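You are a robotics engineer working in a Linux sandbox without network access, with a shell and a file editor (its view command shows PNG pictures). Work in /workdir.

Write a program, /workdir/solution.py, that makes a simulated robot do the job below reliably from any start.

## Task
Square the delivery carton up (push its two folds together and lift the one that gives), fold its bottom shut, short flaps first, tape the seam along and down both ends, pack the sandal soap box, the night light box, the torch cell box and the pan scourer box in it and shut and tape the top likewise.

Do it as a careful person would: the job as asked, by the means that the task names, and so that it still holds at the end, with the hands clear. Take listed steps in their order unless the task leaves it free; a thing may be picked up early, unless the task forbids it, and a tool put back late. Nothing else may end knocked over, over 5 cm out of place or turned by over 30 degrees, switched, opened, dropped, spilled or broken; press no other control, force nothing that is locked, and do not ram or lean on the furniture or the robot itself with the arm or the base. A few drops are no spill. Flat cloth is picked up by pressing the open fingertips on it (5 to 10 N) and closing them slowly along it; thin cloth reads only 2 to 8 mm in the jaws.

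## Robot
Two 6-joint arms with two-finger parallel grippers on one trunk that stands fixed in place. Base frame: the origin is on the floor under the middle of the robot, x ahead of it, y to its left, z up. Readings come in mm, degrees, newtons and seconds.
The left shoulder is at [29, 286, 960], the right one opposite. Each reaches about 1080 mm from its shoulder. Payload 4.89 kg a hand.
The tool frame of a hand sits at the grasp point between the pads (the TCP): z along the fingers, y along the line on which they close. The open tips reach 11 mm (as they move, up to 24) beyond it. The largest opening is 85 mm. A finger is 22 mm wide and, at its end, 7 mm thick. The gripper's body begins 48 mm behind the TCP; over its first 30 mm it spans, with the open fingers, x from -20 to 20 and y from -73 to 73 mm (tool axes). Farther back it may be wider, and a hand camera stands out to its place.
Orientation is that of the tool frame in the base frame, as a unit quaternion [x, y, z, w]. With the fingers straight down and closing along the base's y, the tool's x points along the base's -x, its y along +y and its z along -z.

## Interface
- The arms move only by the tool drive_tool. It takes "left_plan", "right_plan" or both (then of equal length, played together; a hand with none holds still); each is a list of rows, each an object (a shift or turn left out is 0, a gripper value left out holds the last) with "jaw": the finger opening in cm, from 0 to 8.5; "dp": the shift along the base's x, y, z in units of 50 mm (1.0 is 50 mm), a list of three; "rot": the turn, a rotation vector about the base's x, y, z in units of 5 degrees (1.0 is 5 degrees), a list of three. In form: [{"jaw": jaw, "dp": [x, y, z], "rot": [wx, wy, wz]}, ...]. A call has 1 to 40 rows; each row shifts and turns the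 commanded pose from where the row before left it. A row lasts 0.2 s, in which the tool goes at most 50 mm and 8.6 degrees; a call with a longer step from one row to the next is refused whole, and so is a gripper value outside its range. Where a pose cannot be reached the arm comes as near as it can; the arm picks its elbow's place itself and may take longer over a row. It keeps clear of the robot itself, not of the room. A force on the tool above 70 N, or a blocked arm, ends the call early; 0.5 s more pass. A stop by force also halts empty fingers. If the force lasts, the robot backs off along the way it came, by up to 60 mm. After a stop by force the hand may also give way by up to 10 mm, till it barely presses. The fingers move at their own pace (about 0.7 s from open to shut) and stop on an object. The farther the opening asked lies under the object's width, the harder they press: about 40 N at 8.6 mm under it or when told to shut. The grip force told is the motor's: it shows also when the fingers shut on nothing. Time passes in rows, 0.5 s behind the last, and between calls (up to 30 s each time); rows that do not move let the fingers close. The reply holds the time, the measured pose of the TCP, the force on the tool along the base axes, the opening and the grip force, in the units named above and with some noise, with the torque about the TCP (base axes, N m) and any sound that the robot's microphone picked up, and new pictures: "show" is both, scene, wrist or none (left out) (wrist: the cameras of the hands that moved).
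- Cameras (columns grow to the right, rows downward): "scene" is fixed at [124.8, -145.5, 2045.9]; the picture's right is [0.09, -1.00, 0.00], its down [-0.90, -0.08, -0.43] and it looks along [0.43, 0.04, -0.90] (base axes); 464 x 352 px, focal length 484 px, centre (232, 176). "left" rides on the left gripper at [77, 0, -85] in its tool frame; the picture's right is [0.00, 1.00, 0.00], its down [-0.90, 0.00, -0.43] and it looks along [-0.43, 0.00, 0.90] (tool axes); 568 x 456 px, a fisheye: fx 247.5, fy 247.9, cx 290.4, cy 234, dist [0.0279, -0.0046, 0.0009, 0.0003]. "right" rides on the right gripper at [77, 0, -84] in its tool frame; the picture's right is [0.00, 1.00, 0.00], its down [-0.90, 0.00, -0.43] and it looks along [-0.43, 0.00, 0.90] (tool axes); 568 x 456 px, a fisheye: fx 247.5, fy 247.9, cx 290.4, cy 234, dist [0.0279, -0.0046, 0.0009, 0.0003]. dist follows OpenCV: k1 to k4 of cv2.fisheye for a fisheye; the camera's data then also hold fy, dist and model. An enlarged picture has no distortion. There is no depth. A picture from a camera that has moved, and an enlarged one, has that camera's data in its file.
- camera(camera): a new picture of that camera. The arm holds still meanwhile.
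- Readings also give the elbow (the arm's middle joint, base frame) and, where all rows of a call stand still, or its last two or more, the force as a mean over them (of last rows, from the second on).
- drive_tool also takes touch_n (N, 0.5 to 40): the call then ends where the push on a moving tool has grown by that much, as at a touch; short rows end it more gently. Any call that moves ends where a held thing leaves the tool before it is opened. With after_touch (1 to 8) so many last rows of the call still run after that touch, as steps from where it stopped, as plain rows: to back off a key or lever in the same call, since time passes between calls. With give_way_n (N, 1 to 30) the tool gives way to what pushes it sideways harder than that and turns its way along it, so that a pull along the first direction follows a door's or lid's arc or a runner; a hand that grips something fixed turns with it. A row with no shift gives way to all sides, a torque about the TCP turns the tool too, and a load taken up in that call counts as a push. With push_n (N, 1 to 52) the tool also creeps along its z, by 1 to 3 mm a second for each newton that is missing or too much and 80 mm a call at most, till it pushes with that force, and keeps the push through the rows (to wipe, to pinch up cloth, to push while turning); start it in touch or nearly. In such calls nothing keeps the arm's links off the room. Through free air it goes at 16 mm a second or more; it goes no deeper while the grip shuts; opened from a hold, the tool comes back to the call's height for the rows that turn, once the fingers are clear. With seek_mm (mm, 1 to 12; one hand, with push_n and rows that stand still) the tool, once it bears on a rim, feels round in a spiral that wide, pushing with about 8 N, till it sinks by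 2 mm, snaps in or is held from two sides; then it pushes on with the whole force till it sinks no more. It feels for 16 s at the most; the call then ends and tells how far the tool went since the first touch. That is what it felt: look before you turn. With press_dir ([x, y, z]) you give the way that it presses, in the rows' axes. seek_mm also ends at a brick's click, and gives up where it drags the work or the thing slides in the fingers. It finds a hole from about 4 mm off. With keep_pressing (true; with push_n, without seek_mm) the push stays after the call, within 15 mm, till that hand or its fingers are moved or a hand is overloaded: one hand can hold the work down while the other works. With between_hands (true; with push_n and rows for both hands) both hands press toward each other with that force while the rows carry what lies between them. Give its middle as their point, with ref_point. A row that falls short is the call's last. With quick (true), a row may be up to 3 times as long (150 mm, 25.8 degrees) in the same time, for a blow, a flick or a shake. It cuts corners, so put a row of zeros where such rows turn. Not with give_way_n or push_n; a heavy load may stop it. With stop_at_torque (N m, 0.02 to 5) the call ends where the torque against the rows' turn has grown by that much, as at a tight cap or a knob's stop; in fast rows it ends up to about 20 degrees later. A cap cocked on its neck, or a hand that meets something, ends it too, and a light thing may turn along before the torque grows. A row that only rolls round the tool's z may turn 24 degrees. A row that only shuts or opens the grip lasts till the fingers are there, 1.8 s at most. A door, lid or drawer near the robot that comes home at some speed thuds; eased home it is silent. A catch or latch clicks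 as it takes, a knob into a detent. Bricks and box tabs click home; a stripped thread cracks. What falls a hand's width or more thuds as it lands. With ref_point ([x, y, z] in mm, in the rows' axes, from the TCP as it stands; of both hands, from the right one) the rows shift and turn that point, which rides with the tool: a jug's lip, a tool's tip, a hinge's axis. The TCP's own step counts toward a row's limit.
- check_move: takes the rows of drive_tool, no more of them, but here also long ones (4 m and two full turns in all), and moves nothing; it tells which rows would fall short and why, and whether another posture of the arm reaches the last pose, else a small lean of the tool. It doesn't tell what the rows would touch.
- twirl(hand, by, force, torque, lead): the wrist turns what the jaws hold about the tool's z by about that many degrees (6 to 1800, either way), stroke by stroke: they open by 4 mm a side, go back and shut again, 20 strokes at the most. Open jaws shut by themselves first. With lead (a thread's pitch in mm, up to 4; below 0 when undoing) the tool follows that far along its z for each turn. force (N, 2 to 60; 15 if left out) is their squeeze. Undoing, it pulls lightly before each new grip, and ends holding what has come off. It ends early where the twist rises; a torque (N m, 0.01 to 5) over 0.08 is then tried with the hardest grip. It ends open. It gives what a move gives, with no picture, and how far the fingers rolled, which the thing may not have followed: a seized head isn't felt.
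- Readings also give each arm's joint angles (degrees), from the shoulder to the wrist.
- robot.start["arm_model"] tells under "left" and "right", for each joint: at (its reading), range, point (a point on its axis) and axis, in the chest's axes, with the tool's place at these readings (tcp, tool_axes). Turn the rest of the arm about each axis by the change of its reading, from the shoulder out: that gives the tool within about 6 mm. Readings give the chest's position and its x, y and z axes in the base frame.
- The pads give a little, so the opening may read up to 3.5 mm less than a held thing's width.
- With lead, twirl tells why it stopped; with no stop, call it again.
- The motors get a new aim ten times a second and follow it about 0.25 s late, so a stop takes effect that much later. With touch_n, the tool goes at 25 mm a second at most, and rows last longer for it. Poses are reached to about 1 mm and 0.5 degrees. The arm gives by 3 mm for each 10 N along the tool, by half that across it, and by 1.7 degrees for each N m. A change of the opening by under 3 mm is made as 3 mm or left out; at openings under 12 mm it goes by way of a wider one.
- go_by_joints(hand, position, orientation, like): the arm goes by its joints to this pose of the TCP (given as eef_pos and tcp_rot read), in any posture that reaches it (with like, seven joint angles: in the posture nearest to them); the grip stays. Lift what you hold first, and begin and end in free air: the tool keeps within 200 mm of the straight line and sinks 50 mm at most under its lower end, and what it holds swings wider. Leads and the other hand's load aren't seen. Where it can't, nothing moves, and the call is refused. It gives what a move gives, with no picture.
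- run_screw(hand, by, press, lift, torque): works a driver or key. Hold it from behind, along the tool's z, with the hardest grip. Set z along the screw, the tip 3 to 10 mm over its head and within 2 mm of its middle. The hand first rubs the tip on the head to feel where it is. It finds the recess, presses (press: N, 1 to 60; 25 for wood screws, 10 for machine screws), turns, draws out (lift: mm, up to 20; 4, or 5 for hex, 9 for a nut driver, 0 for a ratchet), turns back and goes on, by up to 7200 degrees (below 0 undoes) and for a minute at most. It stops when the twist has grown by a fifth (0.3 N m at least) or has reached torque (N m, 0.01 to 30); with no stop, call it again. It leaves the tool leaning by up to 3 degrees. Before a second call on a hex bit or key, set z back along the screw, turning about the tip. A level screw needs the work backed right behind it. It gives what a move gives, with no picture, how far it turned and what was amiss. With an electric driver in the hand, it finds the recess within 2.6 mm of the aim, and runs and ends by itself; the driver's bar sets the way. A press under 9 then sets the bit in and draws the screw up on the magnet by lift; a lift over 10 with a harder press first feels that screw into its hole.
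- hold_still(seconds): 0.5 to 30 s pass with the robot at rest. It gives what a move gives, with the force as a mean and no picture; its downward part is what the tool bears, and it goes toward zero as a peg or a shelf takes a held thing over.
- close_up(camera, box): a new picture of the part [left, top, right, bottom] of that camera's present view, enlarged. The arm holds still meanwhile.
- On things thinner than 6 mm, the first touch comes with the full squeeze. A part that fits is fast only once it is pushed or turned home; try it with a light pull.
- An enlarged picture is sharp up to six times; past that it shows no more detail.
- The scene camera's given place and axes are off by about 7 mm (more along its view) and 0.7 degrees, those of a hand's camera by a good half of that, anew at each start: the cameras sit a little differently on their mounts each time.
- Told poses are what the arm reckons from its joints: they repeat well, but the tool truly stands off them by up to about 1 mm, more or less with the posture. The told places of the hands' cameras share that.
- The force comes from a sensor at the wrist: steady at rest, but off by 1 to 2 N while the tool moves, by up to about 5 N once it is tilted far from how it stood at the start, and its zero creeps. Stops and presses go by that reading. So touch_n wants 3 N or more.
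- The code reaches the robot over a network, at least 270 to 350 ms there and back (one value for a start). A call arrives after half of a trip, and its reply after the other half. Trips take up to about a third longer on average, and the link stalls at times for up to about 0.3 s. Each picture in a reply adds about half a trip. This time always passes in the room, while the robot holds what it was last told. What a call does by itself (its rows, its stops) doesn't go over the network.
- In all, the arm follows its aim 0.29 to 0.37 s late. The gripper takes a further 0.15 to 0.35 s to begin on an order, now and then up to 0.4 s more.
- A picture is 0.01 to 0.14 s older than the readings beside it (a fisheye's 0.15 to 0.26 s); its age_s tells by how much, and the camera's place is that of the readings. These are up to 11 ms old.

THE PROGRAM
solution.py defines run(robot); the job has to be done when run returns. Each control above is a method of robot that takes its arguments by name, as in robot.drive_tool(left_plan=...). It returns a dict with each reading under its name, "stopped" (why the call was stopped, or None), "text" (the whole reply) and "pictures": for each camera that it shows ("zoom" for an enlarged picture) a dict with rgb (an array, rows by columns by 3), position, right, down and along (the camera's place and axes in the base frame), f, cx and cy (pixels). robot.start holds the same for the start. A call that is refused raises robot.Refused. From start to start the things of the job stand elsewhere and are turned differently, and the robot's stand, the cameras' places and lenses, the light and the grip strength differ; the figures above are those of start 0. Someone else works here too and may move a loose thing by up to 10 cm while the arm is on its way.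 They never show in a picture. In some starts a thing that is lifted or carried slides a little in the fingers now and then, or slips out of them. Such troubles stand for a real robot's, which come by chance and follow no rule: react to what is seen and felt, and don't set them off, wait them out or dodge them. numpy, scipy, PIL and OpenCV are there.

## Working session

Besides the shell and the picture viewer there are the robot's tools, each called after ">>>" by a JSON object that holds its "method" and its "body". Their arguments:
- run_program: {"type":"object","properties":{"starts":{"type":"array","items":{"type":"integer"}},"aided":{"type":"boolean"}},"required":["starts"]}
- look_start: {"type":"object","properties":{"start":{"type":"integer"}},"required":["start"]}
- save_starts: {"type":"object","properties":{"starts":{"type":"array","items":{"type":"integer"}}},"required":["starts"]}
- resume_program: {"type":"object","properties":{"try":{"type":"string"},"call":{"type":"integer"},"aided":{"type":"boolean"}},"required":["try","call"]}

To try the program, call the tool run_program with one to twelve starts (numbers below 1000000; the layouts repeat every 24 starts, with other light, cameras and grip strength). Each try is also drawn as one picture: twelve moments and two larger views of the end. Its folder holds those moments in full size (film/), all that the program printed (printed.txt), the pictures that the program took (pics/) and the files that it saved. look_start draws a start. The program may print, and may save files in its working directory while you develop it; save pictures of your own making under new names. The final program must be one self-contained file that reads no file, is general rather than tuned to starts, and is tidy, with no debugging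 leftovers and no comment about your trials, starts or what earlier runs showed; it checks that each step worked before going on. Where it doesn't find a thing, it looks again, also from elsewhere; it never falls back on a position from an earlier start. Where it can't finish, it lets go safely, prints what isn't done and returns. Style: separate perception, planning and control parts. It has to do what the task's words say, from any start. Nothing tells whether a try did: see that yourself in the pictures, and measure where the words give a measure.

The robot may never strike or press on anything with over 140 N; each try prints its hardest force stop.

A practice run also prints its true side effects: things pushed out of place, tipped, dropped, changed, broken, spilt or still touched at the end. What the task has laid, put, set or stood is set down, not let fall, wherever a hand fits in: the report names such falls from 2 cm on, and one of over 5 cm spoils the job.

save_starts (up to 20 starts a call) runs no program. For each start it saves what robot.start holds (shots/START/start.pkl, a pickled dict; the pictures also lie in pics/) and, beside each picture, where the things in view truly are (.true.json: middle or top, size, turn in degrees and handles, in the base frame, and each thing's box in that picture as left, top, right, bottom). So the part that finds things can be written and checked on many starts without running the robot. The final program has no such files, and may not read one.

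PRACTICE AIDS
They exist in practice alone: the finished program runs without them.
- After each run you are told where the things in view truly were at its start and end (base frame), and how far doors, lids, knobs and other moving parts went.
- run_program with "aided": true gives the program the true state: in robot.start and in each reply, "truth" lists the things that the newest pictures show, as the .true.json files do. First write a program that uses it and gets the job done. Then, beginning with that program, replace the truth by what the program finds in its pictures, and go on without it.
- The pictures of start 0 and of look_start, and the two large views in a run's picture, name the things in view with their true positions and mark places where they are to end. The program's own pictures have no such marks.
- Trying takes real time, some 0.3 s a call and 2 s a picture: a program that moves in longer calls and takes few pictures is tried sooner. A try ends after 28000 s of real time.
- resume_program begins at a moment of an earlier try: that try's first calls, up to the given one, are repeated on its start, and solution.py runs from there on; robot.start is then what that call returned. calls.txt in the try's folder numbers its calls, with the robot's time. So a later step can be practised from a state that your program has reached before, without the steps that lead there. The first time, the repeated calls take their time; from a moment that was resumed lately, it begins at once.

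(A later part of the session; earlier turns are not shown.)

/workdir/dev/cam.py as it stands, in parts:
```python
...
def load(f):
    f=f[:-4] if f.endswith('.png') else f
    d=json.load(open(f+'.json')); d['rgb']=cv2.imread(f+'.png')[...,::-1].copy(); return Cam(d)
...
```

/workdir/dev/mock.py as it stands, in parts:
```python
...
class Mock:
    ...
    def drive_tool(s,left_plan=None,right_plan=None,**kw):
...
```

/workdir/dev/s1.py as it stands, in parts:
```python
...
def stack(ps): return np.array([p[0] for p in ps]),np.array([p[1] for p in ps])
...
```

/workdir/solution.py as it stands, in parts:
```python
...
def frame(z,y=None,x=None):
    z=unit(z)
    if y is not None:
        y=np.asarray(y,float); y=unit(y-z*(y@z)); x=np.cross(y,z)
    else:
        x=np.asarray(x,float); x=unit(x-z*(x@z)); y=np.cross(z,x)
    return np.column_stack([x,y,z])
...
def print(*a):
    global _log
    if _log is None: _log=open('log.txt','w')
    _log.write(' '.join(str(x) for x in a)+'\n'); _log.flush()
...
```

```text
truly, at the start (base frame, mm): delivery carton middle [544.0, -167.0, 742.0], turned -79.0 degrees; sandal soap box middle [436.0, 57.0, 760.0], turned -56.0 degrees; delivery carton inside top [500.0, -175.0, 818.0], turned -79.0 degrees; night light box middle [499.0, 104.0, 762.0], turned -61.0 degrees; torch cell box middle [570.0, 137.0, 758.0], turned -57.0 degrees; pan scourer box middle [633.0, 184.0, 763.0], turned -62.0 degrees; picking tray middle [534.0, 121.0, 747.0], turned -59.0 degrees; delivery carton back top flap middle [659.0, -298.0, 751.0], turned to 0.0 degrees (shut 90.0, open 0.0); red tape gun middle [636.0, -568.0, 769.0], turned 16.0 degrees; delivery carton back wall middle [572.0, -314.0, 751.0], turned to 178.0 degrees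 (shut 90.0, open 0.0); delivery carton back bottom flap middle [485.0, -331.0, 751.0], turned to 0.0 degrees (shut 90.0, open 0.0); delivery carton left top flap middle [621.0, -117.0, 748.0], turned to 0.0 degrees (shut 90.0, open 0.0); delivery carton left wall middle [537.0, -133.0, 748.0], turned to 2.0 degrees (shut 90.0, open 0.0); delivery carton left bottom flap middle [454.0, -149.0, 748.0], turned to 0.0 degrees (shut 90.0, open 0.0); carton leaflet middle [909.0, -177.0, 873.0], turned -87.0 degrees; delivery carton front top flap middle [631.0, -150.0, 742.0], turned to 0.0 degrees (shut 90.0, open 0.0)
truly, at the end (base frame, mm): delivery carton middle [544.0, -167.0, 742.0], turned -79.0 degrees; sandal soap box middle [436.0, 57.0, 760.0], turned -56.0 degrees; delivery carton inside top [500.0, -175.0, 818.0], turned -79.0 degrees; night light box middle [499.0, 104.0, 762.0], turned -61.0 degrees; torch cell box middle [570.0, 137.0, 758.0], turned -57.0 degrees; pan scourer box middle [633.0, 184.0, 763.0], turned -62.0 degrees; picking tray middle [534.0, 121.0, 747.0], turned -59.0 degrees; red tape gun middle [636.0, -568.0, 769.0], turned 16.0 degrees; delivery carton left top flap middle [621.0, -117.0, 748.0], turned to 0.0 degrees (shut 90.0, open 0.0); delivery carton left wall middle [537.0, -133.0, 748.0], turned to 2.0 degrees (shut 90.0, open 0.0); delivery carton right bottom flap middle [495.0, -365.0, 744.0], turned to -0.0 degrees (shut 90.0, open 0.0); delivery carton right wall middle [579.0, -349.0, 744.0], turned to 2.0 degrees (shut 90.0, open 0.0); delivery carton left bottom flap middle [454.0, -149.0, 748.0], turned to 0.0 degrees (shut 90.0, open 0.0); delivery carton front top flap middle [631.0, -150.0, 742.0], turned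 to 0.0 degrees (shut 90.0, open 0.0); delivery carton back bottom flap middle [485.0, -331.0, 751.0], turned to 0.0 degrees (shut 90.0, open 0.0); delivery carton back wall middle [572.0, -314.0, 751.0], turned to 178.0 degrees (shut 90.0, open 0.0)
truly, parts that move: delivery carton back top flap turns from 90 (shut) to 0 (open) degrees: 0 at the start, 0 to 0 on the way, 0 at the end; delivery carton back wall turns from 90 (shut) to 0 (open) degrees: 178 at the start, 178 to 178 on the way, 178 at the end; delivery carton back bottom flap turns from 90 (shut) to 0 (open) degrees: 0 at the start, 0 to 0 on the way, 0 at the end; delivery carton left top flap turns from 90 (shut) to 0 (open) degrees: 0 at the start, 0 to 0 on the way, 0 at the end; delivery carton left wall turns from 90 (shut) to 0 (open) degrees: 2 at the start, 2 to 2 on the way, 2 at the end; delivery carton left bottom flap turns from 90 (shut) to 0 (open) degrees: 0 at the start, 0 to 0 on the way, 0 at the end; delivery carton front top flap turns from 90 (shut) to 0 (open) degrees: 0 at the start, 0 to 0 on the way, 0 at the end; delivery carton front bottom flap turns from 90 (shut) to 0 (open) degrees: 0 at the start, 0 to 0 on the way, 0 at the end

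start 7: the program ran to its end; ended at 18 s after 4 calls; force stops 0; side effects: none; picture: runs/023_start7/film.png
truly, at the start (base frame, mm): delivery carton middle [471.0, -167.0, 742.0], turned -70.0 degrees; sandal soap box middle [622.0, 108.0, 760.0], turned 77.0 degrees; delivery carton inside top [429.0, -183.0, 818.0], turned -70.0 degrees; night light box middle [545.0, 122.0, 762.0], turned 72.0 degrees; torch cell box middle [472.0, 151.0, 758.0], turned 76.0 degrees; pan scourer box middle [395.0, 165.0, 763.0], turned 71.0 degrees; delivery carton back top flap middle [606.0, -277.0, 751.0], turned to 0.0 degrees (shut 90.0, open 0.0); picking tray middle [509.0, 137.0, 747.0], turned 74.0 degrees; delivery carton back wall middle [523.0, -308.0, 751.0], turned to 178.0 degrees (shut 90.0, open 0.0); carton leaflet middle [824.0, -210.0, 873.0], turned -98.0 degrees; delivery carton back bottom flap middle [440.0, -339.0, 751.0], turned to 0.0 degrees (shut 90.0, open 0.0); red tape gun middle [486.0, -561.0, 769.0], turned 24.0 degrees; delivery carton front top flap middle [554.0, -136.0, 742.0], turned to 0.0 degrees (shut 90.0, open 0.0); delivery carton left top flap middle [538.0, -105.0, 748.0], turned to 0.0 degrees (shut 90.0, open 0.0); delivery carton left wall middle [458.0, -134.0, 748.0], turned to 2.0 degrees (shut 90.0, open 0.0); delivery carton front bottom flap middle [388.0, -198.0, 742.0], turned to 0.0 degrees (shut 90.0, open 0.0)
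truly, at the end (base frame, mm): delivery carton middle [471.0, -167.0, 742.0], turned -70.0 degrees; sandal soap box middle [622.0, 108.0, 760.0], turned 77.0 degrees; delivery carton inside top [429.0, -183.0, 818.0], turned -70.0 degrees; night light box middle [545.0, 122.0, 762.0], turned 72.0 degrees; torch cell box middle [472.0, 151.0, 758.0], turned 76.0 degrees; pan scourer box middle [395.0, 165.0, 763.0], turned 71.0 degrees; picking tray middle [509.0, 137.0, 747.0], turned 74.0 degrees; red tape gun middle [486.0, -561.0, 769.0], turned 24.0 degrees; delivery carton left top flap middle [538.0, -105.0, 748.0], turned to 0.0 degrees (shut 90.0, open 0.0); delivery carton right bottom flap middle [456.0, -370.0, 744.0], turned to -0.0 degrees (shut 90.0, open 0.0); delivery carton left wall middle [458.0, -134.0, 748.0], turned to 2.0 degrees (shut 90.0, open 0.0); delivery carton front top flap middle [554.0, -136.0, 742.0], turned to 0.0 degrees (shut 90.0, open 0.0); delivery carton back bottom flap middle [440.0, -339.0, 751.0], turned to 0.0 degrees (shut 90.0, open 0.0); delivery carton right wall middle [536.0, -341.0, 744.0], turned to 2.0 degrees (shut 90.0, open 0.0); delivery carton left bottom flap middle [379.0, -164.0, 748.0], turned to 0.0 degrees (shut 90.0, open 0.0); delivery carton back wall middle [523.0, -308.0, 751.0], turned to 178.0 degrees (shut 90.0, open 0.0)
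truly, parts that move: delivery carton back top flap turns from 90 (shut) to 0 (open) degrees: 0 at the start, 0 to 0 on the way, 0 at the end; delivery carton back wall turns from 90 (shut) to 0 (open) degrees: 178 at the start, 178 to 178 on the way, 178 at the end; delivery carton back bottom flap turns from 90 (shut) to 0 (open) degrees: 0 at the start, 0 to 0 on the way, 0 at the end; delivery carton front top flap turns from 90 (shut) to 0 (open) degrees: 0 at the start, 0 to 0 on the way, 0 at the end; delivery carton left top flap turns from 90 (shut) to 0 (open) degrees: 0 at the start, 0 to 0 on the way, 0 at the end; delivery carton left wall turns from 90 (shut) to 0 (open) degrees: 2 at the start, 2 to 2 on the way, 2 at the end; delivery carton front bottom flap turns from 90 (shut) to 0 (open) degrees: 0 at the start, 0 to 0 on the way, 0 at the end; delivery carton left bottom flap turns from 90 (shut) to 0 (open) degrees: 0 at the start, 0 to 0 on the way, 0 at the end

start 8: the program ran to its end; ended at 19 s after 4 calls; force stops 0; side effects: none; picture: runs/023_start8/film.png
truly, at the start (base frame, mm): delivery carton middle [613.0, -119.0, 742.0], turned -73.0 degrees; sandal soap box middle [665.0, 165.0, 760.0], turned 107.0 degrees; delivery carton inside top [570.0, -132.0, 818.0], turned -73.0 degrees; night light box middle [591.0, 139.0, 762.0], turned 102.0 degrees; torch cell box middle [513.0, 128.0, 758.0], turned 106.0 degrees; pan scourer box middle [440.0, 101.0, 763.0], turned 101.0 degrees; delivery carton back bottom flap middle [573.0, -289.0, 751.0], turned to 0.0 degrees (shut 90.0, open 0.0); delivery carton front bottom flap middle [528.0, -146.0, 742.0], turned to 0.0 degrees (shut 90.0, open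 0.0); delivery carton left bottom flap middle [521.0, -111.0, 748.0], turned to 0.0 degrees (shut 90.0, open 0.0); delivery carton back wall middle [658.0, -262.0, 751.0], turned to 178.0 degrees (shut 90.0, open 0.0); picking tray middle [552.0, 133.0, 747.0], turned 104.0 degrees; delivery carton left wall middle [602.0, -86.0, 748.0], turned to 2.0 degrees (shut 90.0, open 0.0); delivery carton back top flap middle [743.0, -235.0, 751.0], turned to 0.0 degrees (shut 90.0, open 0.0); delivery carton front top flap middle [698.0, -92.0, 742.0], turned to 0.0 degrees (shut 90.0, open 0.0); delivery carton left top flap middle [684.0, -60.0, 748.0], turned to 0.0 degrees (shut 90.0, open 0.0)
truly, at the end (base frame, mm): delivery carton middle [613.0, -119.0, 742.0], turned -73.0 degrees; sandal soap box middle [665.0, 165.0, 760.0], turned 107.0 degrees; delivery carton inside top [570.0, -132.0, 818.0], turned -73.0 degrees; night light box middle [591.0, 139.0, 762.0], turned 102.0 degrees; torch cell box middle [513.0, 128.0, 758.0], turned 106.0 degrees; pan scourer box middle [440.0, 101.0, 763.0], turned 101.0 degrees; picking tray middle [552.0, 133.0, 747.0], turned 104.0 degrees; red tape gun middle [753.0, -519.0, 769.0], turned 8.0 degrees; delivery carton left wall middle [602.0, -86.0, 748.0], turned to 2.0 degrees (shut 90.0, open 0.0); delivery carton left top flap middle [684.0, -60.0, 748.0], turned to 0.0 degrees (shut 90.0, open 0.0); delivery carton right bottom flap middle [588.0, -321.0, 744.0], turned to -0.0 degrees (shut 90.0, open 0.0); delivery carton left bottom flap middle [521.0, -111.0, 748.0], turned to 0.0 degrees (shut 90.0, open 0.0); delivery carton right wall middle [669.0, -296.0, 744.0], turned to 2.0 degrees (shut 90.0, open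 0.0); delivery carton front top flap middle [698.0, -92.0, 742.0], turned to 0.0 degrees (shut 90.0, open 0.0); delivery carton back bottom flap middle [573.0, -289.0, 751.0], turned to 0.0 degrees (shut 90.0, open 0.0); delivery carton front bottom flap middle [528.0, -146.0, 742.0], turned to 0.0 degrees (shut 90.0, open 0.0)
truly, parts that move: delivery carton back bottom flap turns from 90 (shut) to 0 (open) degrees: 0 at the start, 0 to 0 on the way, 0 at the end; delivery carton front bottom flap turns from 90 (shut) to 0 (open) degrees: 0 at the start, 0 to 0 on the way, 0 at the end; delivery carton left bottom flap turns from 90 (shut) to 0 (open) degrees: 0 at the start, 0 to 0 on the way, 0 at the end; delivery carton back wall turns from 90 (shut) to 0 (open) degrees: 178 at the start, 178 to 178 on the way, 178 at the end; delivery carton left wall turns from 90 (shut) to 0 (open) degrees: 2 at the start, 2 to 2 on the way, 2 at the end; delivery carton back top flap turns from 90 (shut) to 0 (open) degrees: 0 at the start, 0 to 0 on the way, 0 at the end; delivery carton front top flap turns from 90 (shut) to 0 (open) degrees: 0 at the start, 0 to 0 on the way, 0 at the end; delivery carton left top flap turns from 90 (shut) to 0 (open) degrees: 0 at the start, 0 to 0 on the way, 0 at the end

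start 9: the program crashed; ended at 12 s after 3 calls; force stops 0; side effects: none; picture: runs/023_start9/film.png
truly, at the start (base frame, mm): delivery carton middle [764.0, -180.0, 742.0], turned -53.0 degrees; sandal soap box middle [497.0, 77.0, 760.0], turned -72.0 degrees; delivery carton inside top [729.0, -207.0, 818.0], turned -53.0 degrees; night light box middle [571.0, 105.0, 762.0], turned -77.0 degrees; torch cell box middle [648.0, 118.0, 758.0], turned -73.0 degrees; pan scourer box middle [721.0, 146.0, 763.0], turned -78.0 degrees; picking tray middle [609.0, 111.0, 747.0], turned -75.0 degrees; delivery carton back bottom flap middle [783.0, -354.0, 751.0], turned to 0.0 degrees (shut 90.0, open 0.0); delivery carton front bottom flap middle [693.0, -234.0, 742.0], turned to 0.0 degrees (shut 90.0, open 0.0); delivery carton left bottom flap middle [675.0, -203.0, 748.0], turned to 0.0 degrees (shut 90.0, open 0.0); delivery carton back wall middle [854.0, -300.0, 751.0], turned to 178.0 degrees (shut 90.0, open 0.0); delivery carton left wall middle [743.0, -152.0, 748.0], turned to 2.0 degrees (shut 90.0, open 0.0); delivery carton left top flap middle [811.0, -101.0, 748.0], turned to 0.0 degrees (shut 90.0, open 0.0)
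truly, at the end (base frame, mm): delivery carton middle [764.0, -180.0, 742.0], turned -53.0 degrees; sandal soap box middle [497.0, 77.0, 760.0], turned -72.0 degrees; delivery carton inside top [729.0, -207.0, 818.0], turned -53.0 degrees; night light box middle [571.0, 105.0, 762.0], turned -77.0 degrees; torch cell box middle [648.0, 118.0, 758.0], turned -73.0 degrees; pan scourer box middle [721.0, 146.0, 763.0], turned -78.0 degrees; picking tray middle [609.0, 111.0, 747.0], turned -75.0 degrees; delivery carton front bottom flap middle [693.0, -234.0, 742.0], turned to 0.0 degrees (shut 90.0, open 0.0); delivery carton left bottom flap middle [675.0, -203.0, 748.0], turned to 0.0 degrees (shut 90.0, open 0.0); delivery carton back bottom flap middle [783.0, -354.0, 751.0], turned to 0.0 degrees (shut 90.0, open 0.0); delivery carton left wall middle [743.0, -152.0, 748.0], turned to 2.0 degrees (shut 90.0, open 0.0); delivery carton left top flap middle [811.0, -101.0, 748.0], turned to 0.0 degrees (shut 90.0, open 0.0); delivery carton back wall middle [854.0, -300.0, 751.0], turned to 178.0 degrees (shut 90.0, open 0.0); delivery carton front top flap middle [835.0, -127.0, 742.0], turned to 0.0 degrees (shut 90.0, open 0.0)
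truly, parts that move: delivery carton back bottom flap turns from 90 (shut) to 0 (open) degrees: 0 at the start, 0 to 0 on the way, 0 at the end; delivery carton front bottom flap turns from 90 (shut) to 0 (open) degrees: 0 at the start, 0 to 0 on the way, 0 at the end; delivery carton left bottom flap turns from 90 (shut) to 0 (open) degrees: 0 at the start, 0 to 0 on the way, 0 at the end; delivery carton back wall turns from 90 (shut) to 0 (open) degrees: 178 at the start, 178 to 178 on the way, 178 at the end; delivery carton left wall turns from 90 (shut) to 0 (open) degrees: 2 at the start, 2 to 2 on the way, 2 at the end; delivery carton left top flap turns from 90 (shut) to 0 (open) degrees: 0 at the start, 0 to 0 on the way, 0 at the end; delivery carton front top flap turns from 90 (shut) to 0 (open) degrees: 0 at the start, 0 to 0 on the way, 0 at the end
Traceback (most recent call last):
  File "solution.py", line 138, in run
    try: _run(robot)
         ~~~~^^^^^^^
  File "solution.py", line 124, in run
    t=b.T['picking tray']; g=b.T['red tape gun']
                             ~~~^^^^^^^^^^^^^^^^
KeyError: 'red tape gun'

start 10: the program ran to its end; ended at 17 s after 4 calls; force stops 1, the hardest at 109 N; side effects: none; picture: runs/023_start10/film.png
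truly, at the start (base frame, mm): delivery carton middle [386.0, -193.0, 742.0], turned -104.0 degrees; sandal soap box middle [502.0, 272.0, 760.0], turned 160.0 degrees; delivery carton inside top [343.0, -182.0, 818.0], turned -104.0 degrees; night light box middle [478.0, 198.0, 762.0], turned 155.0 degrees; torch cell box middle [441.0, 129.0, 758.0], turned 159.0 degrees; pan scourer box middle [417.0, 54.0, 763.0], turned 154.0 degrees; carton leaflet middle [730.0, -215.0, 873.0], turned -85.0 degrees; delivery carton back top flap middle [434.0, -360.0, 751.0], turned to 0.0 degrees (shut 90.0, open 0.0); delivery carton front top flap middle [472.0, -215.0, 742.0], turned to 0.0 degrees (shut 90.0, open 0.0); delivery carton left top flap middle [477.0, -180.0, 748.0], turned to 0.0 degrees (shut 90.0, open 0.0); picking tray middle [460.0, 163.0, 747.0], turned 157.0 degrees; red tape gun middle [432.0, -570.0, 769.0], turned -6.0 degrees; delivery carton back wall middle [348.0, -338.0, 751.0], turned to 178.0 degrees (shut 90.0, open 0.0); delivery carton left wall middle [395.0, -159.0, 748.0], turned to 2.0 degrees (shut 90.0, open 0.0); delivery carton back bottom flap middle [262.0, -316.0, 751.0], turned to 0.0 degrees (shut 90.0, open 0.0)
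truly, at the end (base frame, mm): delivery carton middle [386.0, -193.0, 742.0], turned -104.0 degrees; sandal soap box middle [502.0, 272.0, 760.0], turned 160.0 degrees; delivery carton inside top [343.0, -182.0, 818.0], turned -104.0 degrees; night light box middle [478.0, 198.0, 762.0], turned 155.0 degrees; torch cell box middle [441.0, 129.0, 758.0], turned 159.0 degrees; pan scourer box middle [417.0, 54.0, 763.0], turned 154.0 degrees; picking tray middle [460.0, 163.0, 747.0], turned 157.0 degrees; red tape gun middle [432.0, -570.0, 769.0], turned -6.0 degrees; delivery carton right wall middle [340.0, -372.0, 744.0], turned to 2.0 degrees (shut 90.0, open 0.0); delivery carton right top flap middle [422.0, -393.0, 744.0], turned to -0.0 degrees (shut 90.0, open 0.0); delivery carton back wall middle [348.0, -338.0, 751.0], turned to 178.0 degrees (shut 90.0, open 0.0); delivery carton back top flap middle [434.0, -360.0, 751.0], turned to 0.0 degrees (shut 90.0, open 0.0); delivery carton back bottom flap middle [262.0, -316.0, 751.0], turned to 0.0 degrees (shut 90.0, open 0.0); delivery carton left wall middle [395.0, -159.0, 748.0], turned to 2.0 degrees (shut 90.0, open 0.0); delivery carton left bottom flap middle [313.0, -137.0, 748.0], turned to 0.0 degrees (shut 90.0, open 0.0); delivery carton left top flap middle [477.0, -180.0, 748.0], turned to 0.0 degrees (shut 90.0, open 0.0)
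truly, parts that move: delivery carton back top flap turns from 90 (shut) to 0 (open) degrees: 0 at the start, 0 to 0 on the way, 0 at the end; delivery carton front top flap turns from 90 (shut) to 0 (open) degrees: 0 at the start, 0 to 0 on the way, 0 at the end; delivery carton left top flap turns from 90 (shut) to 0 (open) degrees: 0 at the start, 0 to 0 on the way, 0 at the end; delivery carton back wall turns from 90 (shut) to 0 (open) degrees: 178 at the start, 178 to 178 on the way, 178 at the end; delivery carton left wall turns from 90 (shut) to 0 (open) degrees: 2 at the start, 2 to 2 on the way, 2 at the end; delivery carton back bottom flap turns from 90 (shut) to 0 (open) degrees: 0 at the start, 0 to 0 on the way, 0 at the end; delivery carton left bottom flap turns from 90 (shut) to 0 (open) degrees: 0 at the start, 0 to 0 on the way, 0 at the end; delivery carton right wall turns from 90 (shut) to 0 (open) degrees: 2 at the start, 2 to 2 on the way, 2 at the end

start 11: the program crashed; ended at 12 s after 3 calls; force stops 0; side effects: none; picture: runs/023_start11/film.png
truly, at the start (base frame, mm): delivery carton middle [777.0, -182.0, 742.0], turned -78.0 degrees; sandal soap box middle [858.0, 200.0, 760.0], turned 122.0 degrees; delivery carton inside top [734.0, -192.0, 818.0], turned -78.0 degrees; night light box middle [794.0, 154.0, 762.0], turned 117.0 degrees; torch cell box middle [722.0, 123.0, 758.0], turned 121.0 degrees; pan scourer box middle [658.0, 78.0, 763.0], turned 116.0 degrees; delivery carton back bottom flap middle [723.0, -348.0, 751.0], turned to 0.0 degrees (shut 90.0, open 0.0); delivery carton front bottom flap middle [690.0, -202.0, 742.0], turned to 0.0 degrees (shut 90.0, open 0.0); delivery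 carton left bottom flap middle [687.0, -166.0, 748.0], turned to 0.0 degrees (shut 90.0, open 0.0); delivery carton back wall middle [809.0, -329.0, 751.0], turned to 178.0 degrees (shut 90.0, open 0.0); delivery carton left wall middle [770.0, -148.0, 748.0], turned to 2.0 degrees (shut 90.0, open 0.0); delivery carton back top flap middle [896.0, -310.0, 751.0], turned to 0.0 degrees (shut 90.0, open 0.0); delivery carton front top flap middle [864.0, -163.0, 742.0], turned to 0.0 degrees (shut 90.0, open 0.0); delivery carton left top flap middle [852.0, -130.0, 748.0], turned to 0.0 degrees (shut 90.0, open 0.0); picking tray middle [758.0, 139.0, 747.0], turned 119.0 degrees; red tape gun middle [894.0, -506.0, 769.0], turned 31.0 degrees
truly, at the end (base frame, mm): sandal soap box middle [858.0, 200.0, 760.0], turned 122.0 degrees; delivery carton inside top [734.0, -192.0, 818.0], turned -78.0 degrees; night light box middle [794.0, 154.0, 762.0], turned 117.0 degrees; torch cell box middle [722.0, 123.0, 758.0], turned 121.0 degrees; pan scourer box middle [658.0, 78.0, 763.0], turned 116.0 degrees; delivery carton back bottom flap middle [723.0, -348.0, 751.0], turned to 0.0 degrees (shut 90.0, open 0.0); delivery carton left bottom flap middle [687.0, -166.0, 748.0], turned to 0.0 degrees (shut 90.0, open 0.0); delivery carton front bottom flap middle [690.0, -202.0, 742.0], turned to 0.0 degrees (shut 90.0, open 0.0); delivery carton back wall middle [809.0, -329.0, 751.0], turned to 178.0 degrees (shut 90.0, open 0.0); picking tray middle [758.0, 139.0, 747.0], turned 119.0 degrees; delivery carton left wall middle [770.0, -148.0, 748.0], turned to 2.0 degrees (shut 90.0, open 0.0); delivery carton left top flap middle [852.0, -130.0, 748.0], turned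 to 0.0 degrees (shut 90.0, open 0.0)
truly, parts that move: delivery carton back bottom flap turns from 90 (shut) to 0 (open) degrees: 0 at the start, 0 to 0 on the way, 0 at the end; delivery carton front bottom flap turns from 90 (shut) to 0 (open) degrees: 0 at the start, 0 to 0 on the way, 0 at the end; delivery carton left bottom flap turns from 90 (shut) to 0 (open) degrees: 0 at the start, 0 to 0 on the way, 0 at the end; delivery carton back wall turns from 90 (shut) to 0 (open) degrees: 178 at the start, 178 to 178 on the way, 178 at the end; delivery carton left wall turns from 90 (shut) to 0 (open) degrees: 2 at the start, 2 to 2 on the way, 2 at the end; delivery carton back top flap turns from 90 (shut) to 0 (open) degrees: 0 at the start, 0 to 0 on the way, 0 at the end; delivery carton front top flap turns from 90 (shut) to 0 (open) degrees: 0 at the start, 0 to 0 on the way, 0 at the end; delivery carton left top flap turns from 90 (shut) to 0 (open) degrees: 0 at the start, 0 to 0 on the way, 0 at the end
Traceback (most recent call last):
  File "solution.py", line 138, in run
    try: _run(robot)
         ~~~~^^^^^^^
  File "solution.py", line 124, in run
    t=b.T['picking tray']; g=b.T['red tape gun']
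                             ~~~^^^^^^^^^^^^^^^^
KeyError: 'red tape gun'
```

```bash
cd /workdir; ls runs | tail -13
```

```text
022_start1
023_start0
023_start1
023_start10
023_start11
023_start2
023_start3
023_start4
023_start5
023_start6
023_start7
023_start8
023_start9
```

```bash
cd /workdir
cat $(find runs/023_start10 -name log.txt); cat runs/023_start10/calls.txt | cut -c1-300; ls runs/023_start10 runs/023_start10/*/
```

```text
STOP stopped in row 5 (right hand): the force on the tool passed its limit at 10
DEVIATION right time_s: 16.2
left_eef_pos: [460.8, 163.3, 880.5]
left_tcp_rot: [0.2, 0.98, -0.003, 0.001]
left_ft_force: [0.0, 0.0, 0.5]
left_moment: [-0.01, -0.01, 0.02]
left_width: 85.2
left_finger_force: 0.1
left_joint angles: [16.2, 8.2, 0.0, 123.0, 131.4, 89.7, -6.9]
left_elbow: [116.3, 396.0, 1380.8]
right_eef_pos: [319.6, -575.9, 916.6]
right_tcp_rot: [0.943, -0.008, 0.333, 0.017]
right_ft_force: [-0.4, -0.6, -0.5]
right_moment: [0.13, -0.03, 0.05]
right_width: 85.2
right_finger_force: 0.1
right_joint angles: [-101.1, -58.6, 0.0, 158.3, 93.6, 51.5, 77.8]
right_elbow: [137.0, -65.9, 1182.0]
right hand out of reach, approached as far as the arm can: row 20 (row 20: the arm would meet the robot's body; short by 23.0 mm and 7.0 degrees)
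left joints allow a turn about the tool's z of: [160.0, -180.0]
right joints allow a turn about the tool's z of: [30.0, 0.0]
chest position: [-0.2, 0.1, 960.0]
chest axes: [[1.0, 0.0, 0.0], [0.0, 1.0, 0.0], [0.0, 0.0, 1.0]]
stops so far: 1, the hardest at 109 N
ABORTED
1 1.6 s drive_tool
2 5.6 s drive_tool
3 10.9 s drive_tool
4 16.2 s drive_tool
runs/023_start10:
calls.txt
film
film.png
log.txt
pics
printed.txt
solution.py
truth.pkl

runs/023_start10/film/:
00_0s.png
01_0s.png
02_2s.png
03_2s.png
04_2s.png
05_11s.png
06_11s.png
07_16s.png
08_16s.png
09_16s.png
10_17s.png
11_17s.png

runs/023_start10/pics/:
000_left.json
000_left.png
000_right.json
000_right.png
000_scene.json
000_scene.png
001_left.json
001_left.png
001_right.json
001_right.png
001_scene.json
001_scene.png
002_left.json
002_left.png
002_right.json
002_right.png
003_left.json
003_left.png
003_right.json
003_right.png
005_left.json
005_left.png
005_right.json
005_right.png
```

View /workdir/runs/023_start10/film.png

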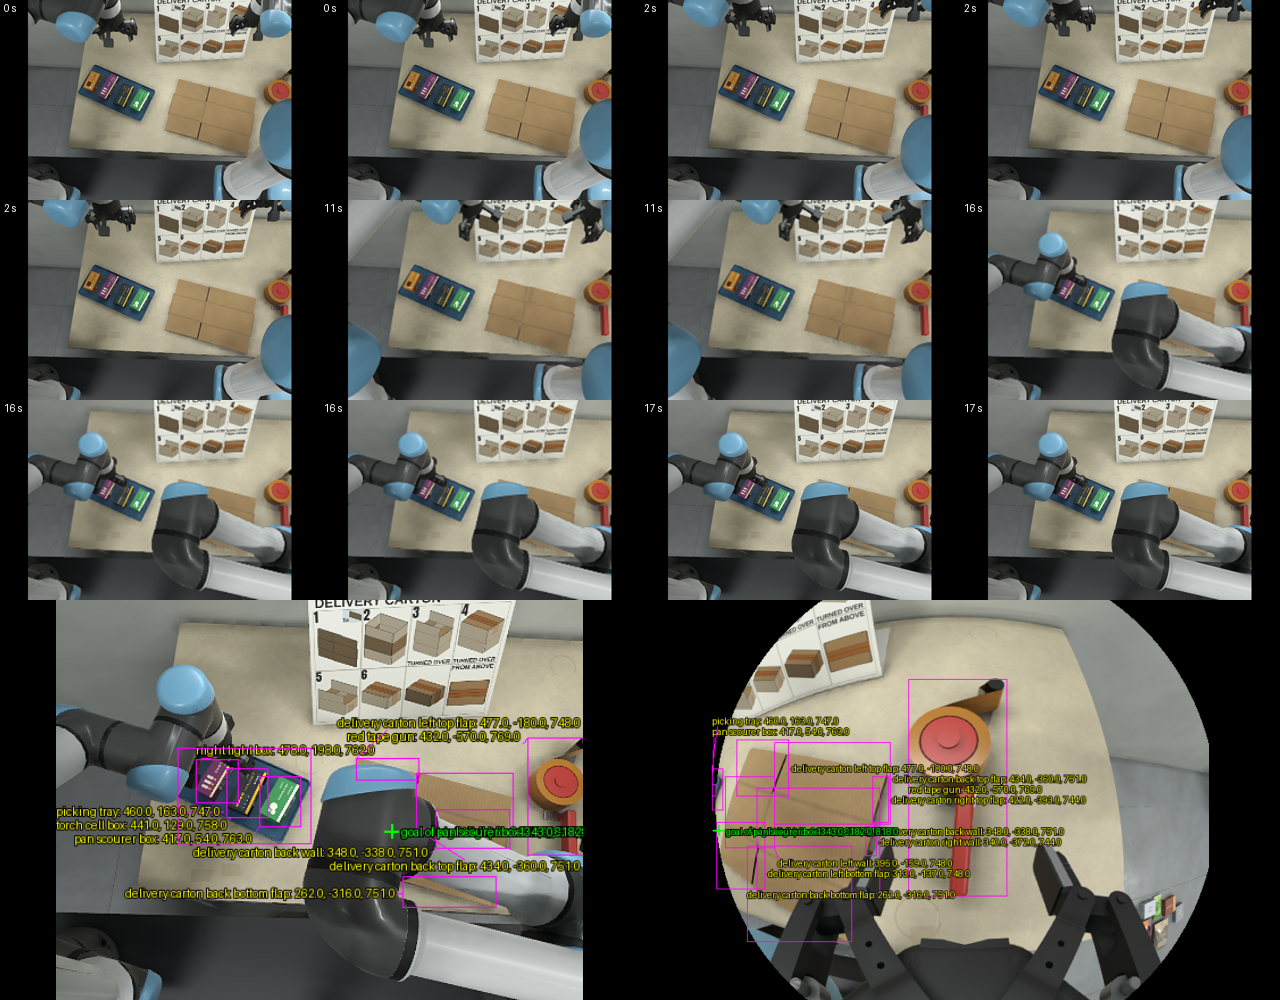

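```bash
mkdir -p /workdir/src; cd /workdir/src; cat > 00_head.py <<'E'
"""Square up a flat carton, shut and tape its bottom, pack four boxes, shut and tape its top.

Parts: geometry, the robot's model, the things' shapes, perception, planning, control, the job.
Lengths are in mm, angles in degrees, forces in N. A pose is a 4 x 4 matrix in the base frame.
"""
import itertools
import math
from collections import namedtuple

import cv2
import numpy as np
from scipy.spatial.transform import Rotation

E
cat > 10_geometry.py <<'E'
# ======================================================================================
# Geometry
# ======================================================================================
X, Y, Z = np.eye(3)
HANDS = ("left", "right")


class Failed(Exception):
    """A step of the job could not be done."""


def sind(angle):
    return np.sin(np.radians(angle))


def cosd(angle):
    return np.cos(np.radians(angle))


def unit(v):
    v = np.asarray(v, float)
    return v / (np.linalg.norm(v, axis=-1, keepdims=True) + 1e-12)


def dot(a, b):
    return (a * b).sum(-1)


def wrap(angle, period=360):
    return (angle + period / 2) % period - period / 2


def heading(azimuth):
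    return np.stack([cosd(azimuth), sind(azimuth), 0.0 * np.asarray(azimuth)], -1)


def pose_of(point, x, z):
    """Poses at `point` with the z axis along `z` and the x axis as near to `x` as can be."""
    point, x, z = np.broadcast_arrays(np.asarray(point, float), x, unit(z))
    x = unit(x - z * dot(x, z)[..., None])
    pose = np.zeros(point.shape[:-1] + (4, 4))
    pose[..., :3, :] = np.stack([x, np.cross(z, x), z, point], -1)
    pose[..., 3, 3] = 1
    return pose


def shift(v):
    return pose_of(v, X, Z)


def turn(rotvec):
    pose = np.eye(4)
    pose[:3, :3] = Rotation.from_rotvec(np.asarray(rotvec, float), degrees=True).as_matrix()
    return pose


def planar(place, height):
    """Poses of things that stand level at places (x, y, yaw)."""
    place = np.asarray(place, float)
    return pose_of(place[..., :3] * [1, 1, 0] + height * Z, heading(place[..., 2]), Z)


def place_of(pose):
    return np.array([pose[0, 3], pose[1, 3], math.degrees(math.atan2(pose[1, 0], pose[0, 0]))])


def apply(pose, points):
    """Points [n, 3] carried by poses [..., 4, 4], as [..., n, 3]."""
    return points @ np.swapaxes(pose[..., :3, :3], -1, -2) + pose[..., None, :3, 3]


def difference(a, b):
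    """Shift and rotation vector, along the base axes, that lead from pose a to pose b."""
    return b[:3, 3] - a[:3, 3], Rotation.from_matrix(b[:3, :3] @ a[:3, :3].T).as_rotvec(degrees=True)


def blend(a, b, t):
    move, rotvec = difference(a, b)
    pose = turn(rotvec * t) @ a
    pose[:3, 3] = a[:3, 3] + move * t
    return pose


def grid(*axes):
    return np.array(list(itertools.product(*axes)), float)


E
cat > 20_robot.py <<'E'
# ======================================================================================
# The robot's model: joints, and balls that cover each arm (the left mirrors the right)
# ======================================================================================
SHOULDER = np.array([60.0, -420.0, 960.0])
SIDESTEP, UPPER_ARM, FOREARM, WRIST, TOOL = 134.0, 425.0, 392.0, 100.0, 242.0
JOINT_LOW = np.array([-120, -93, 12, -64, 12, -172])
JOINT_HIGH = np.array([120, 110, 162, 269, 166, 172])
MIRROR = {"left": np.array([1.0, -1.0, 1.0]), "right": np.ones(3)}


def tip_length(jaw):
    """How far the fingertips stand beyond the TCP."""
    return np.interp(jaw, [0, 20, 40, 52, 60, 70, 85], [24, 23.5, 21.7, 20, 18.5, 16, 11])


def inverse_kinematics(hand, pose):
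    """Joint angles (elbow up) for poses, and the room left in reach and joint ranges, as mm."""
    x, z, tcp = (pose[..., :3, k] * MIRROR[hand] for k in (0, 2, 3))
    wrist = tcp - TOOL * z - SHOULDER
    radius = np.hypot(wrist[..., 0], wrist[..., 1])
    q1 = np.degrees(np.arctan2(wrist[..., 1], wrist[..., 0]) - np.arcsin(np.minimum(SIDESTEP / radius, 1)))
    ahead, side = heading(q1), heading(q1 + 90)
    link = unit(np.cross(z, side))
    end = wrist - WRIST * link
    out, up = dot(end, ahead), end[..., 2]
    span = np.hypot(out, up)
    q3 = np.arccos(np.clip((span ** 2 - UPPER_ARM ** 2 - FOREARM ** 2) / (2 * UPPER_ARM * FOREARM), -1, 1))
    q2 = np.arctan2(out, up) - np.arctan2(FOREARM * np.sin(q3), UPPER_ARM + FOREARM * np.cos(q3))
    q4 = q2 + q3 - np.arctan2(-link[..., 2], dot(link, ahead))
    q5 = np.arccos(np.clip(dot(z, side), -1, 1))
    q6 = np.arctan2(dot(x, np.cross(link, z)), -dot(x, link))
    joints = np.concatenate([q1[..., None], np.degrees(np.stack([q2, q3, q4, q5, q6], -1))], -1)
    within = 4 * np.minimum(joints - JOINT_LOW, JOINT_HIGH - joints).min(-1)
    return joints, np.minimum.reduce([within, UPPER_ARM + FOREARM - 5 - span, radius - SIDESTEP - 15])


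def forward_kinematics(hand, joints):
    """Tool poses for joint angles, and the points [..., 7, 3] between which the links run."""
    q1, q2, q3, q4, q5, q6 = np.moveaxis(np.asarray(joints, float)[..., None], -2, 0)
    ahead, side = heading(q1[..., 0]), heading(q1[..., 0] + 90)
    elbow = SHOULDER + UPPER_ARM * (ahead * sind(q2) + Z * cosd(q2))
    end = elbow + FOREARM * (ahead * sind(q2 + q3) + Z * cosd(q2 + q3))
    link = ahead * cosd(q2 + q3 - q4) - Z * sind(q2 + q3 - q4)
    z = side * cosd(q5) + np.cross(side, link) * sind(q5)
    x = -link * cosd(q6) + np.cross(link, z) * sind(q6)
    wrist = end + SIDESTEP * side + WRIST * link
    points = [SHOULDER + 138 * side, elbow + 138 * side, elbow + 7 * side, end + 7 * side,
              end + SIDESTEP * side, end + SIDESTEP * side - 18 * link, wrist]
    mirror = MIRROR[hand]
    return pose_of((wrist + TOOL * z) * mirror, x * mirror, z * mirror), np.stack(points, -2) * mirror


E
cd /workdir; cat > dev/e13.py <<'E'
import pickle
def run(robot):
    rng=np.random.default_rng(1); st=robot.start; out=[]
    def cur(h): 
        P=np.eye(4); P[:3,:3]=Rotation.from_quat(st[h+'_tcp_rot']).as_matrix(); P[:3,3]=st[h+'_eef_pos']; return P
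    def rows(P,Ps):
        r=[]
        for Q in Ps:
            d,w=difference(P,Q); r.append({'dp':list(d/50),'rot':list(w/5)}); P=Q
        return r
    st=robot.drive_tool(left_plan=rows(cur('left'),[blend(cur('left'),pose_of([500,620,1150],-X,-Z),t) for t in np.linspace(0,1,21)[1:]]),right_plan=rows(cur('right'),[blend(cur('right'),pose_of([480,-420,1050],-X,-Z),t) for t in np.linspace(0,1,21)[1:]]))
    P0=cur('right'); q0,_=inverse_kinematics('right',P0)
    while len(out)<500:
        p=rng.uniform([120,-700,760],[480,150,1150]); t=rng.uniform(0,75); a=rng.uniform(-180,180)
        if rng.random()<.6: a=rng.uniform(-60,90)
        P=pose_of(p,heading(rng.uniform(0,360)),heading(a)*sind(t)-Z*cosd(t))
        q,sl=inverse_kinematics('right',P)
        W=p-242*P[:3,2]
        if sl<-12 or (np.hypot(W[0]-60,W[1]+420)>260 and not (W[0]<230 and W[2]<1020)): continue
        ts=np.r_[np.linspace(0,.6,11)[1:],np.linspace(.6,1,31)[1:]]
        Q=q0+(q-q0)*ts[:,None]; Ps,_=forward_kinematics('right',Q)
        try: txt=robot.check_move(right_plan=rows(P0,Ps))['text']
        except robot.Refused as e: txt='REFUSED '+str(e)
        out.append((Q,txt))
    pickle.dump(out,open('probe.pkl','wb'))
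E
cat src/00_head.py src/10_geometry.py src/20_robot.py dev/e13.py > solution.py; python3 - <<'E'
exec(open('/workdir/solution.py').read())
for i in (1,5,9):
  st=pickle.load(open(f'/workdir/shots/{i}/start.pkl','rb'))
  for h in HANDS:
    P=np.eye(4); P[:3,:3]=Rotation.from_quat(st[h+'_tcp_rot']).as_matrix(); P[:3,3]=st[h+'_eef_pos']
    q,s=inverse_kinematics(h,P); print(q.round(1),st[h+'_joint angles'],abs(forward_kinematics(h,q)[0]-P).max().round(4))
print({tuple(pickle.load(open(f'/workdir/shots/{i}/start.pkl','rb'))['chest position']) for i in range(24)})
E
```

```text
[ 11.8   6.1 106.6 112.7  90.   11.8] [11.8, 6.1, 0.0, 106.6, 112.7, 90.0, 11.8] 0.0
[ -5.3  15.3  90.8 106.1  90.   -5.3] [-5.2, 15.3, 0.0, 90.8, 106.1, 90.0, -5.2] 0.0
[  9.1  21.8  88.8 110.7  90.    9.1] [9.1, 21.8, 0.0, 88.7, 110.6, 90.0, 9.1] 0.0
[  3.1  -5.9 104.9  99.   90.    3.1] [3.1, -6.0, 0.0, 104.9, 99.0, 90.0, 3.1] 0.0
[ 17.3  10.7  97.9 108.6  89.9  17.2] [17.3, 10.7, 0.0, 97.9, 108.5, 89.9, 17.2] 0.0
[-8.   8.7 90.1 99.  90.  -7.9] [-8.0, 8.8, 0.0, 90.1, 98.9, 90.0, -7.9] 0.0
{(0.1, 0.2, 959.9), (0.1, -0.1, 959.9), (0.1, -0.0, 960.0), (0.0, 0.0, 959.9), (0.1, 0.0, 960.1), (-0.1, 0.0, 960.1), (-0.2, 0.1, 960.0), (0.1, -0.0, 959.9), (-0.2, -0.2, 960.0), (-0.1, 0.0, 959.9), (-0.0, 0.1, 959.9), (-0.1, 0.1, 960.0), (0.1, 0.1, 959.9), (-0.1, 0.1, 959.9), (0.1, 0.2, 960.0), (-0.1, -0.1, 960.1), (0.1, -0.1, 960.1), (0.0, -0.0, 960.0), (0.2, -0.1, 960.0), (-0.0, 0.0, 960.1), (0.1, 0.2, 959.8)}
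```

>>> {"method": "run_program", "body": {"starts": [12]}}

```text
start 12: the program ran to its end; ended at 181 s after 501 calls; force stops 0; side effects: none; picture: runs/024_start12/film.png
truly, at the start (base frame, mm): delivery carton middle [794.0, -150.0, 742.0], turned -90.0 degrees; sandal soap box middle [948.0, 150.0, 760.0], turned 94.0 degrees; delivery carton inside top [749.0, -150.0, 818.0], turned -90.0 degrees; night light box middle [870.0, 141.0, 762.0], turned 89.0 degrees; torch cell box middle [792.0, 148.0, 758.0], turned 93.0 degrees; pan scourer box middle [714.0, 139.0, 763.0], turned 88.0 degrees; delivery carton right bottom flap middle [709.0, -335.0, 744.0], turned to -0.0 degrees (shut 90.0, open 0.0); delivery carton back bottom flap middle [705.0, -300.0, 751.0], turned to 0.0 degrees (shut 90.0, open 0.0); delivery carton right wall middle [794.0, -335.0, 744.0], turned to 2.0 degrees (shut 90.0, open 0.0); delivery carton back wall middle [794.0, -300.0, 751.0], turned to 178.0 degrees (shut 90.0, open 0.0); picking tray middle [831.0, 145.0, 747.0], turned 91.0 degrees; delivery carton right top flap middle [879.0, -334.0, 744.0], turned to -0.0 degrees (shut 90.0, open 0.0); delivery carton back top flap middle [883.0, -299.0, 751.0], turned to 0.0 degrees (shut 90.0, open 0.0); delivery carton front bottom flap middle [705.0, -150.0, 742.0], turned to 0.0 degrees (shut 90.0, open 0.0); red tape gun middle [880.0, -577.0, 769.0], turned 19.0 degrees; delivery carton left bottom flap middle [709.0, -115.0, 748.0], turned to 0.0 degrees (shut 90.0, open 0.0)
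truly, at the end (base frame, mm): delivery carton middle [794.0, -150.0, 742.0], turned -90.0 degrees; sandal soap box middle [948.0, 150.0, 760.0], turned 94.0 degrees; delivery carton inside top [749.0, -150.0, 818.0], turned -90.0 degrees; night light box middle [870.0, 141.0, 762.0], turned 89.0 degrees; torch cell box middle [792.0, 148.0, 758.0], turned 93.0 degrees; pan scourer box middle [714.0, 139.0, 763.0], turned 88.0 degrees; delivery carton right bottom flap middle [709.0, -335.0, 744.0], turned to -0.0 degrees (shut 90.0, open 0.0); delivery carton back bottom flap middle [705.0, -300.0, 751.0], turned to 0.0 degrees (shut 90.0, open 0.0); delivery carton right wall middle [794.0, -335.0, 744.0], turned to 2.0 degrees (shut 90.0, open 0.0); delivery carton back wall middle [794.0, -300.0, 751.0], turned to 178.0 degrees (shut 90.0, open 0.0)
truly, parts that move: delivery carton right bottom flap turns from 90 (shut) to 0 (open) degrees: -0 at the start, -0 to -0 on the way, -0 at the end; delivery carton back bottom flap turns from 90 (shut) to 0 (open) degrees: 0 at the start, 0 to 0 on the way, 0 at the end; delivery carton right wall turns from 90 (shut) to 0 (open) degrees: 2 at the start, 2 to 2 on the way, 2 at the end; delivery carton back wall turns from 90 (shut) to 0 (open) degrees: 178 at the start, 178 to 178 on the way, 178 at the end; delivery carton right top flap turns from 90 (shut) to 0 (open) degrees: -0 at the start, -0 to -0 on the way, -0 at the end; delivery carton back top flap turns from 90 (shut) to 0 (open) degrees: 0 at the start, 0 to 0 on the way, 0 at the end; delivery carton front bottom flap turns from 90 (shut) to 0 (open) degrees: 0 at the start, 0 to 0 on the way, 0 at the end; delivery carton left bottom flap turns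 from 90 (shut) to 0 (open) degrees: 0 at the start, 0 to 0 on the way, 0 at the end
```

```bash
cd /workdir; python3 - <<'E'
import pickle,re,collections
out=pickle.load(open('runs/024_start12/probe.pkl','rb'))
c=collections.Counter(re.sub(r'[-\d.]+','#',t)[:150] for q,t in out)
for k,v in c.most_common(12): print(v,repr(k))
print([t for q,t in out if 'meet' in t][0])
E
```

```text
308 'every row is in reach'
19 "right hand would fall short: row #, #, #, #, #, #, # (row #: the arm would meet the robot's body; short by # mm and # degrees; no clear posture reache"
18 "right hand would fall short: row #, #, # (row #: the arm would meet the robot's body; short by # mm and # degrees; no clear posture reaches the last p"
16 "right hand would fall short: row #, # (row #: the arm would meet the robot's body; short by # mm and # degrees; no clear posture reaches the last pose"
14 "right hand would fall short: row #, #, #, # (row #: the arm would meet the robot's body; short by # mm and # degrees; no clear posture reaches the las"
13 "right hand would fall short: row #, #, #, #, # (row #: the arm would meet the robot's body; short by # mm and # degrees; no clear posture reaches the "
12 "right hand would fall short: row #, #, #, #, #, #, #, # (row #: the arm would meet the robot's body; short by # mm and # degrees; no clear posture rea"
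12 "right hand would fall short: row #, #, #, #, #, # (row #: the arm would meet the robot's body; short by # mm and # degrees; no clear posture reaches t"
10 "right hand would fall short: row # (row #: the arm would meet the robot's body; short by # mm and # degrees; no clear posture reaches the last pose fr"
8 "right hand would fall short: row #, #, #, #, #, #, #, #, #, # (row #: the arm would meet the robot's body; short by # mm and # degrees; no clear postu"
6 "right hand would fall short: row #, #, #, #, #, #, #, #, #, #, #, #, # (row #: the arm would meet the robot's body; short by # mm and # degrees; no cl"
5 "right hand would fall short: row #, #, #, #, #, #, #, #, #, #, #, #, #, #, #, #, #, #, #, #, #, #, # (row #: the arm would meet the robot's body; shor"
right hand would fall short: row 36, 37, 38, 39, 40 (row 36: the arm would meet the robot's body; short by 4.0 mm and 1.0 degrees; no clear posture reaches the last pose from here; it does with the tool turned by [-13.0, 7.0, 0.0] degrees about the base axes)
```

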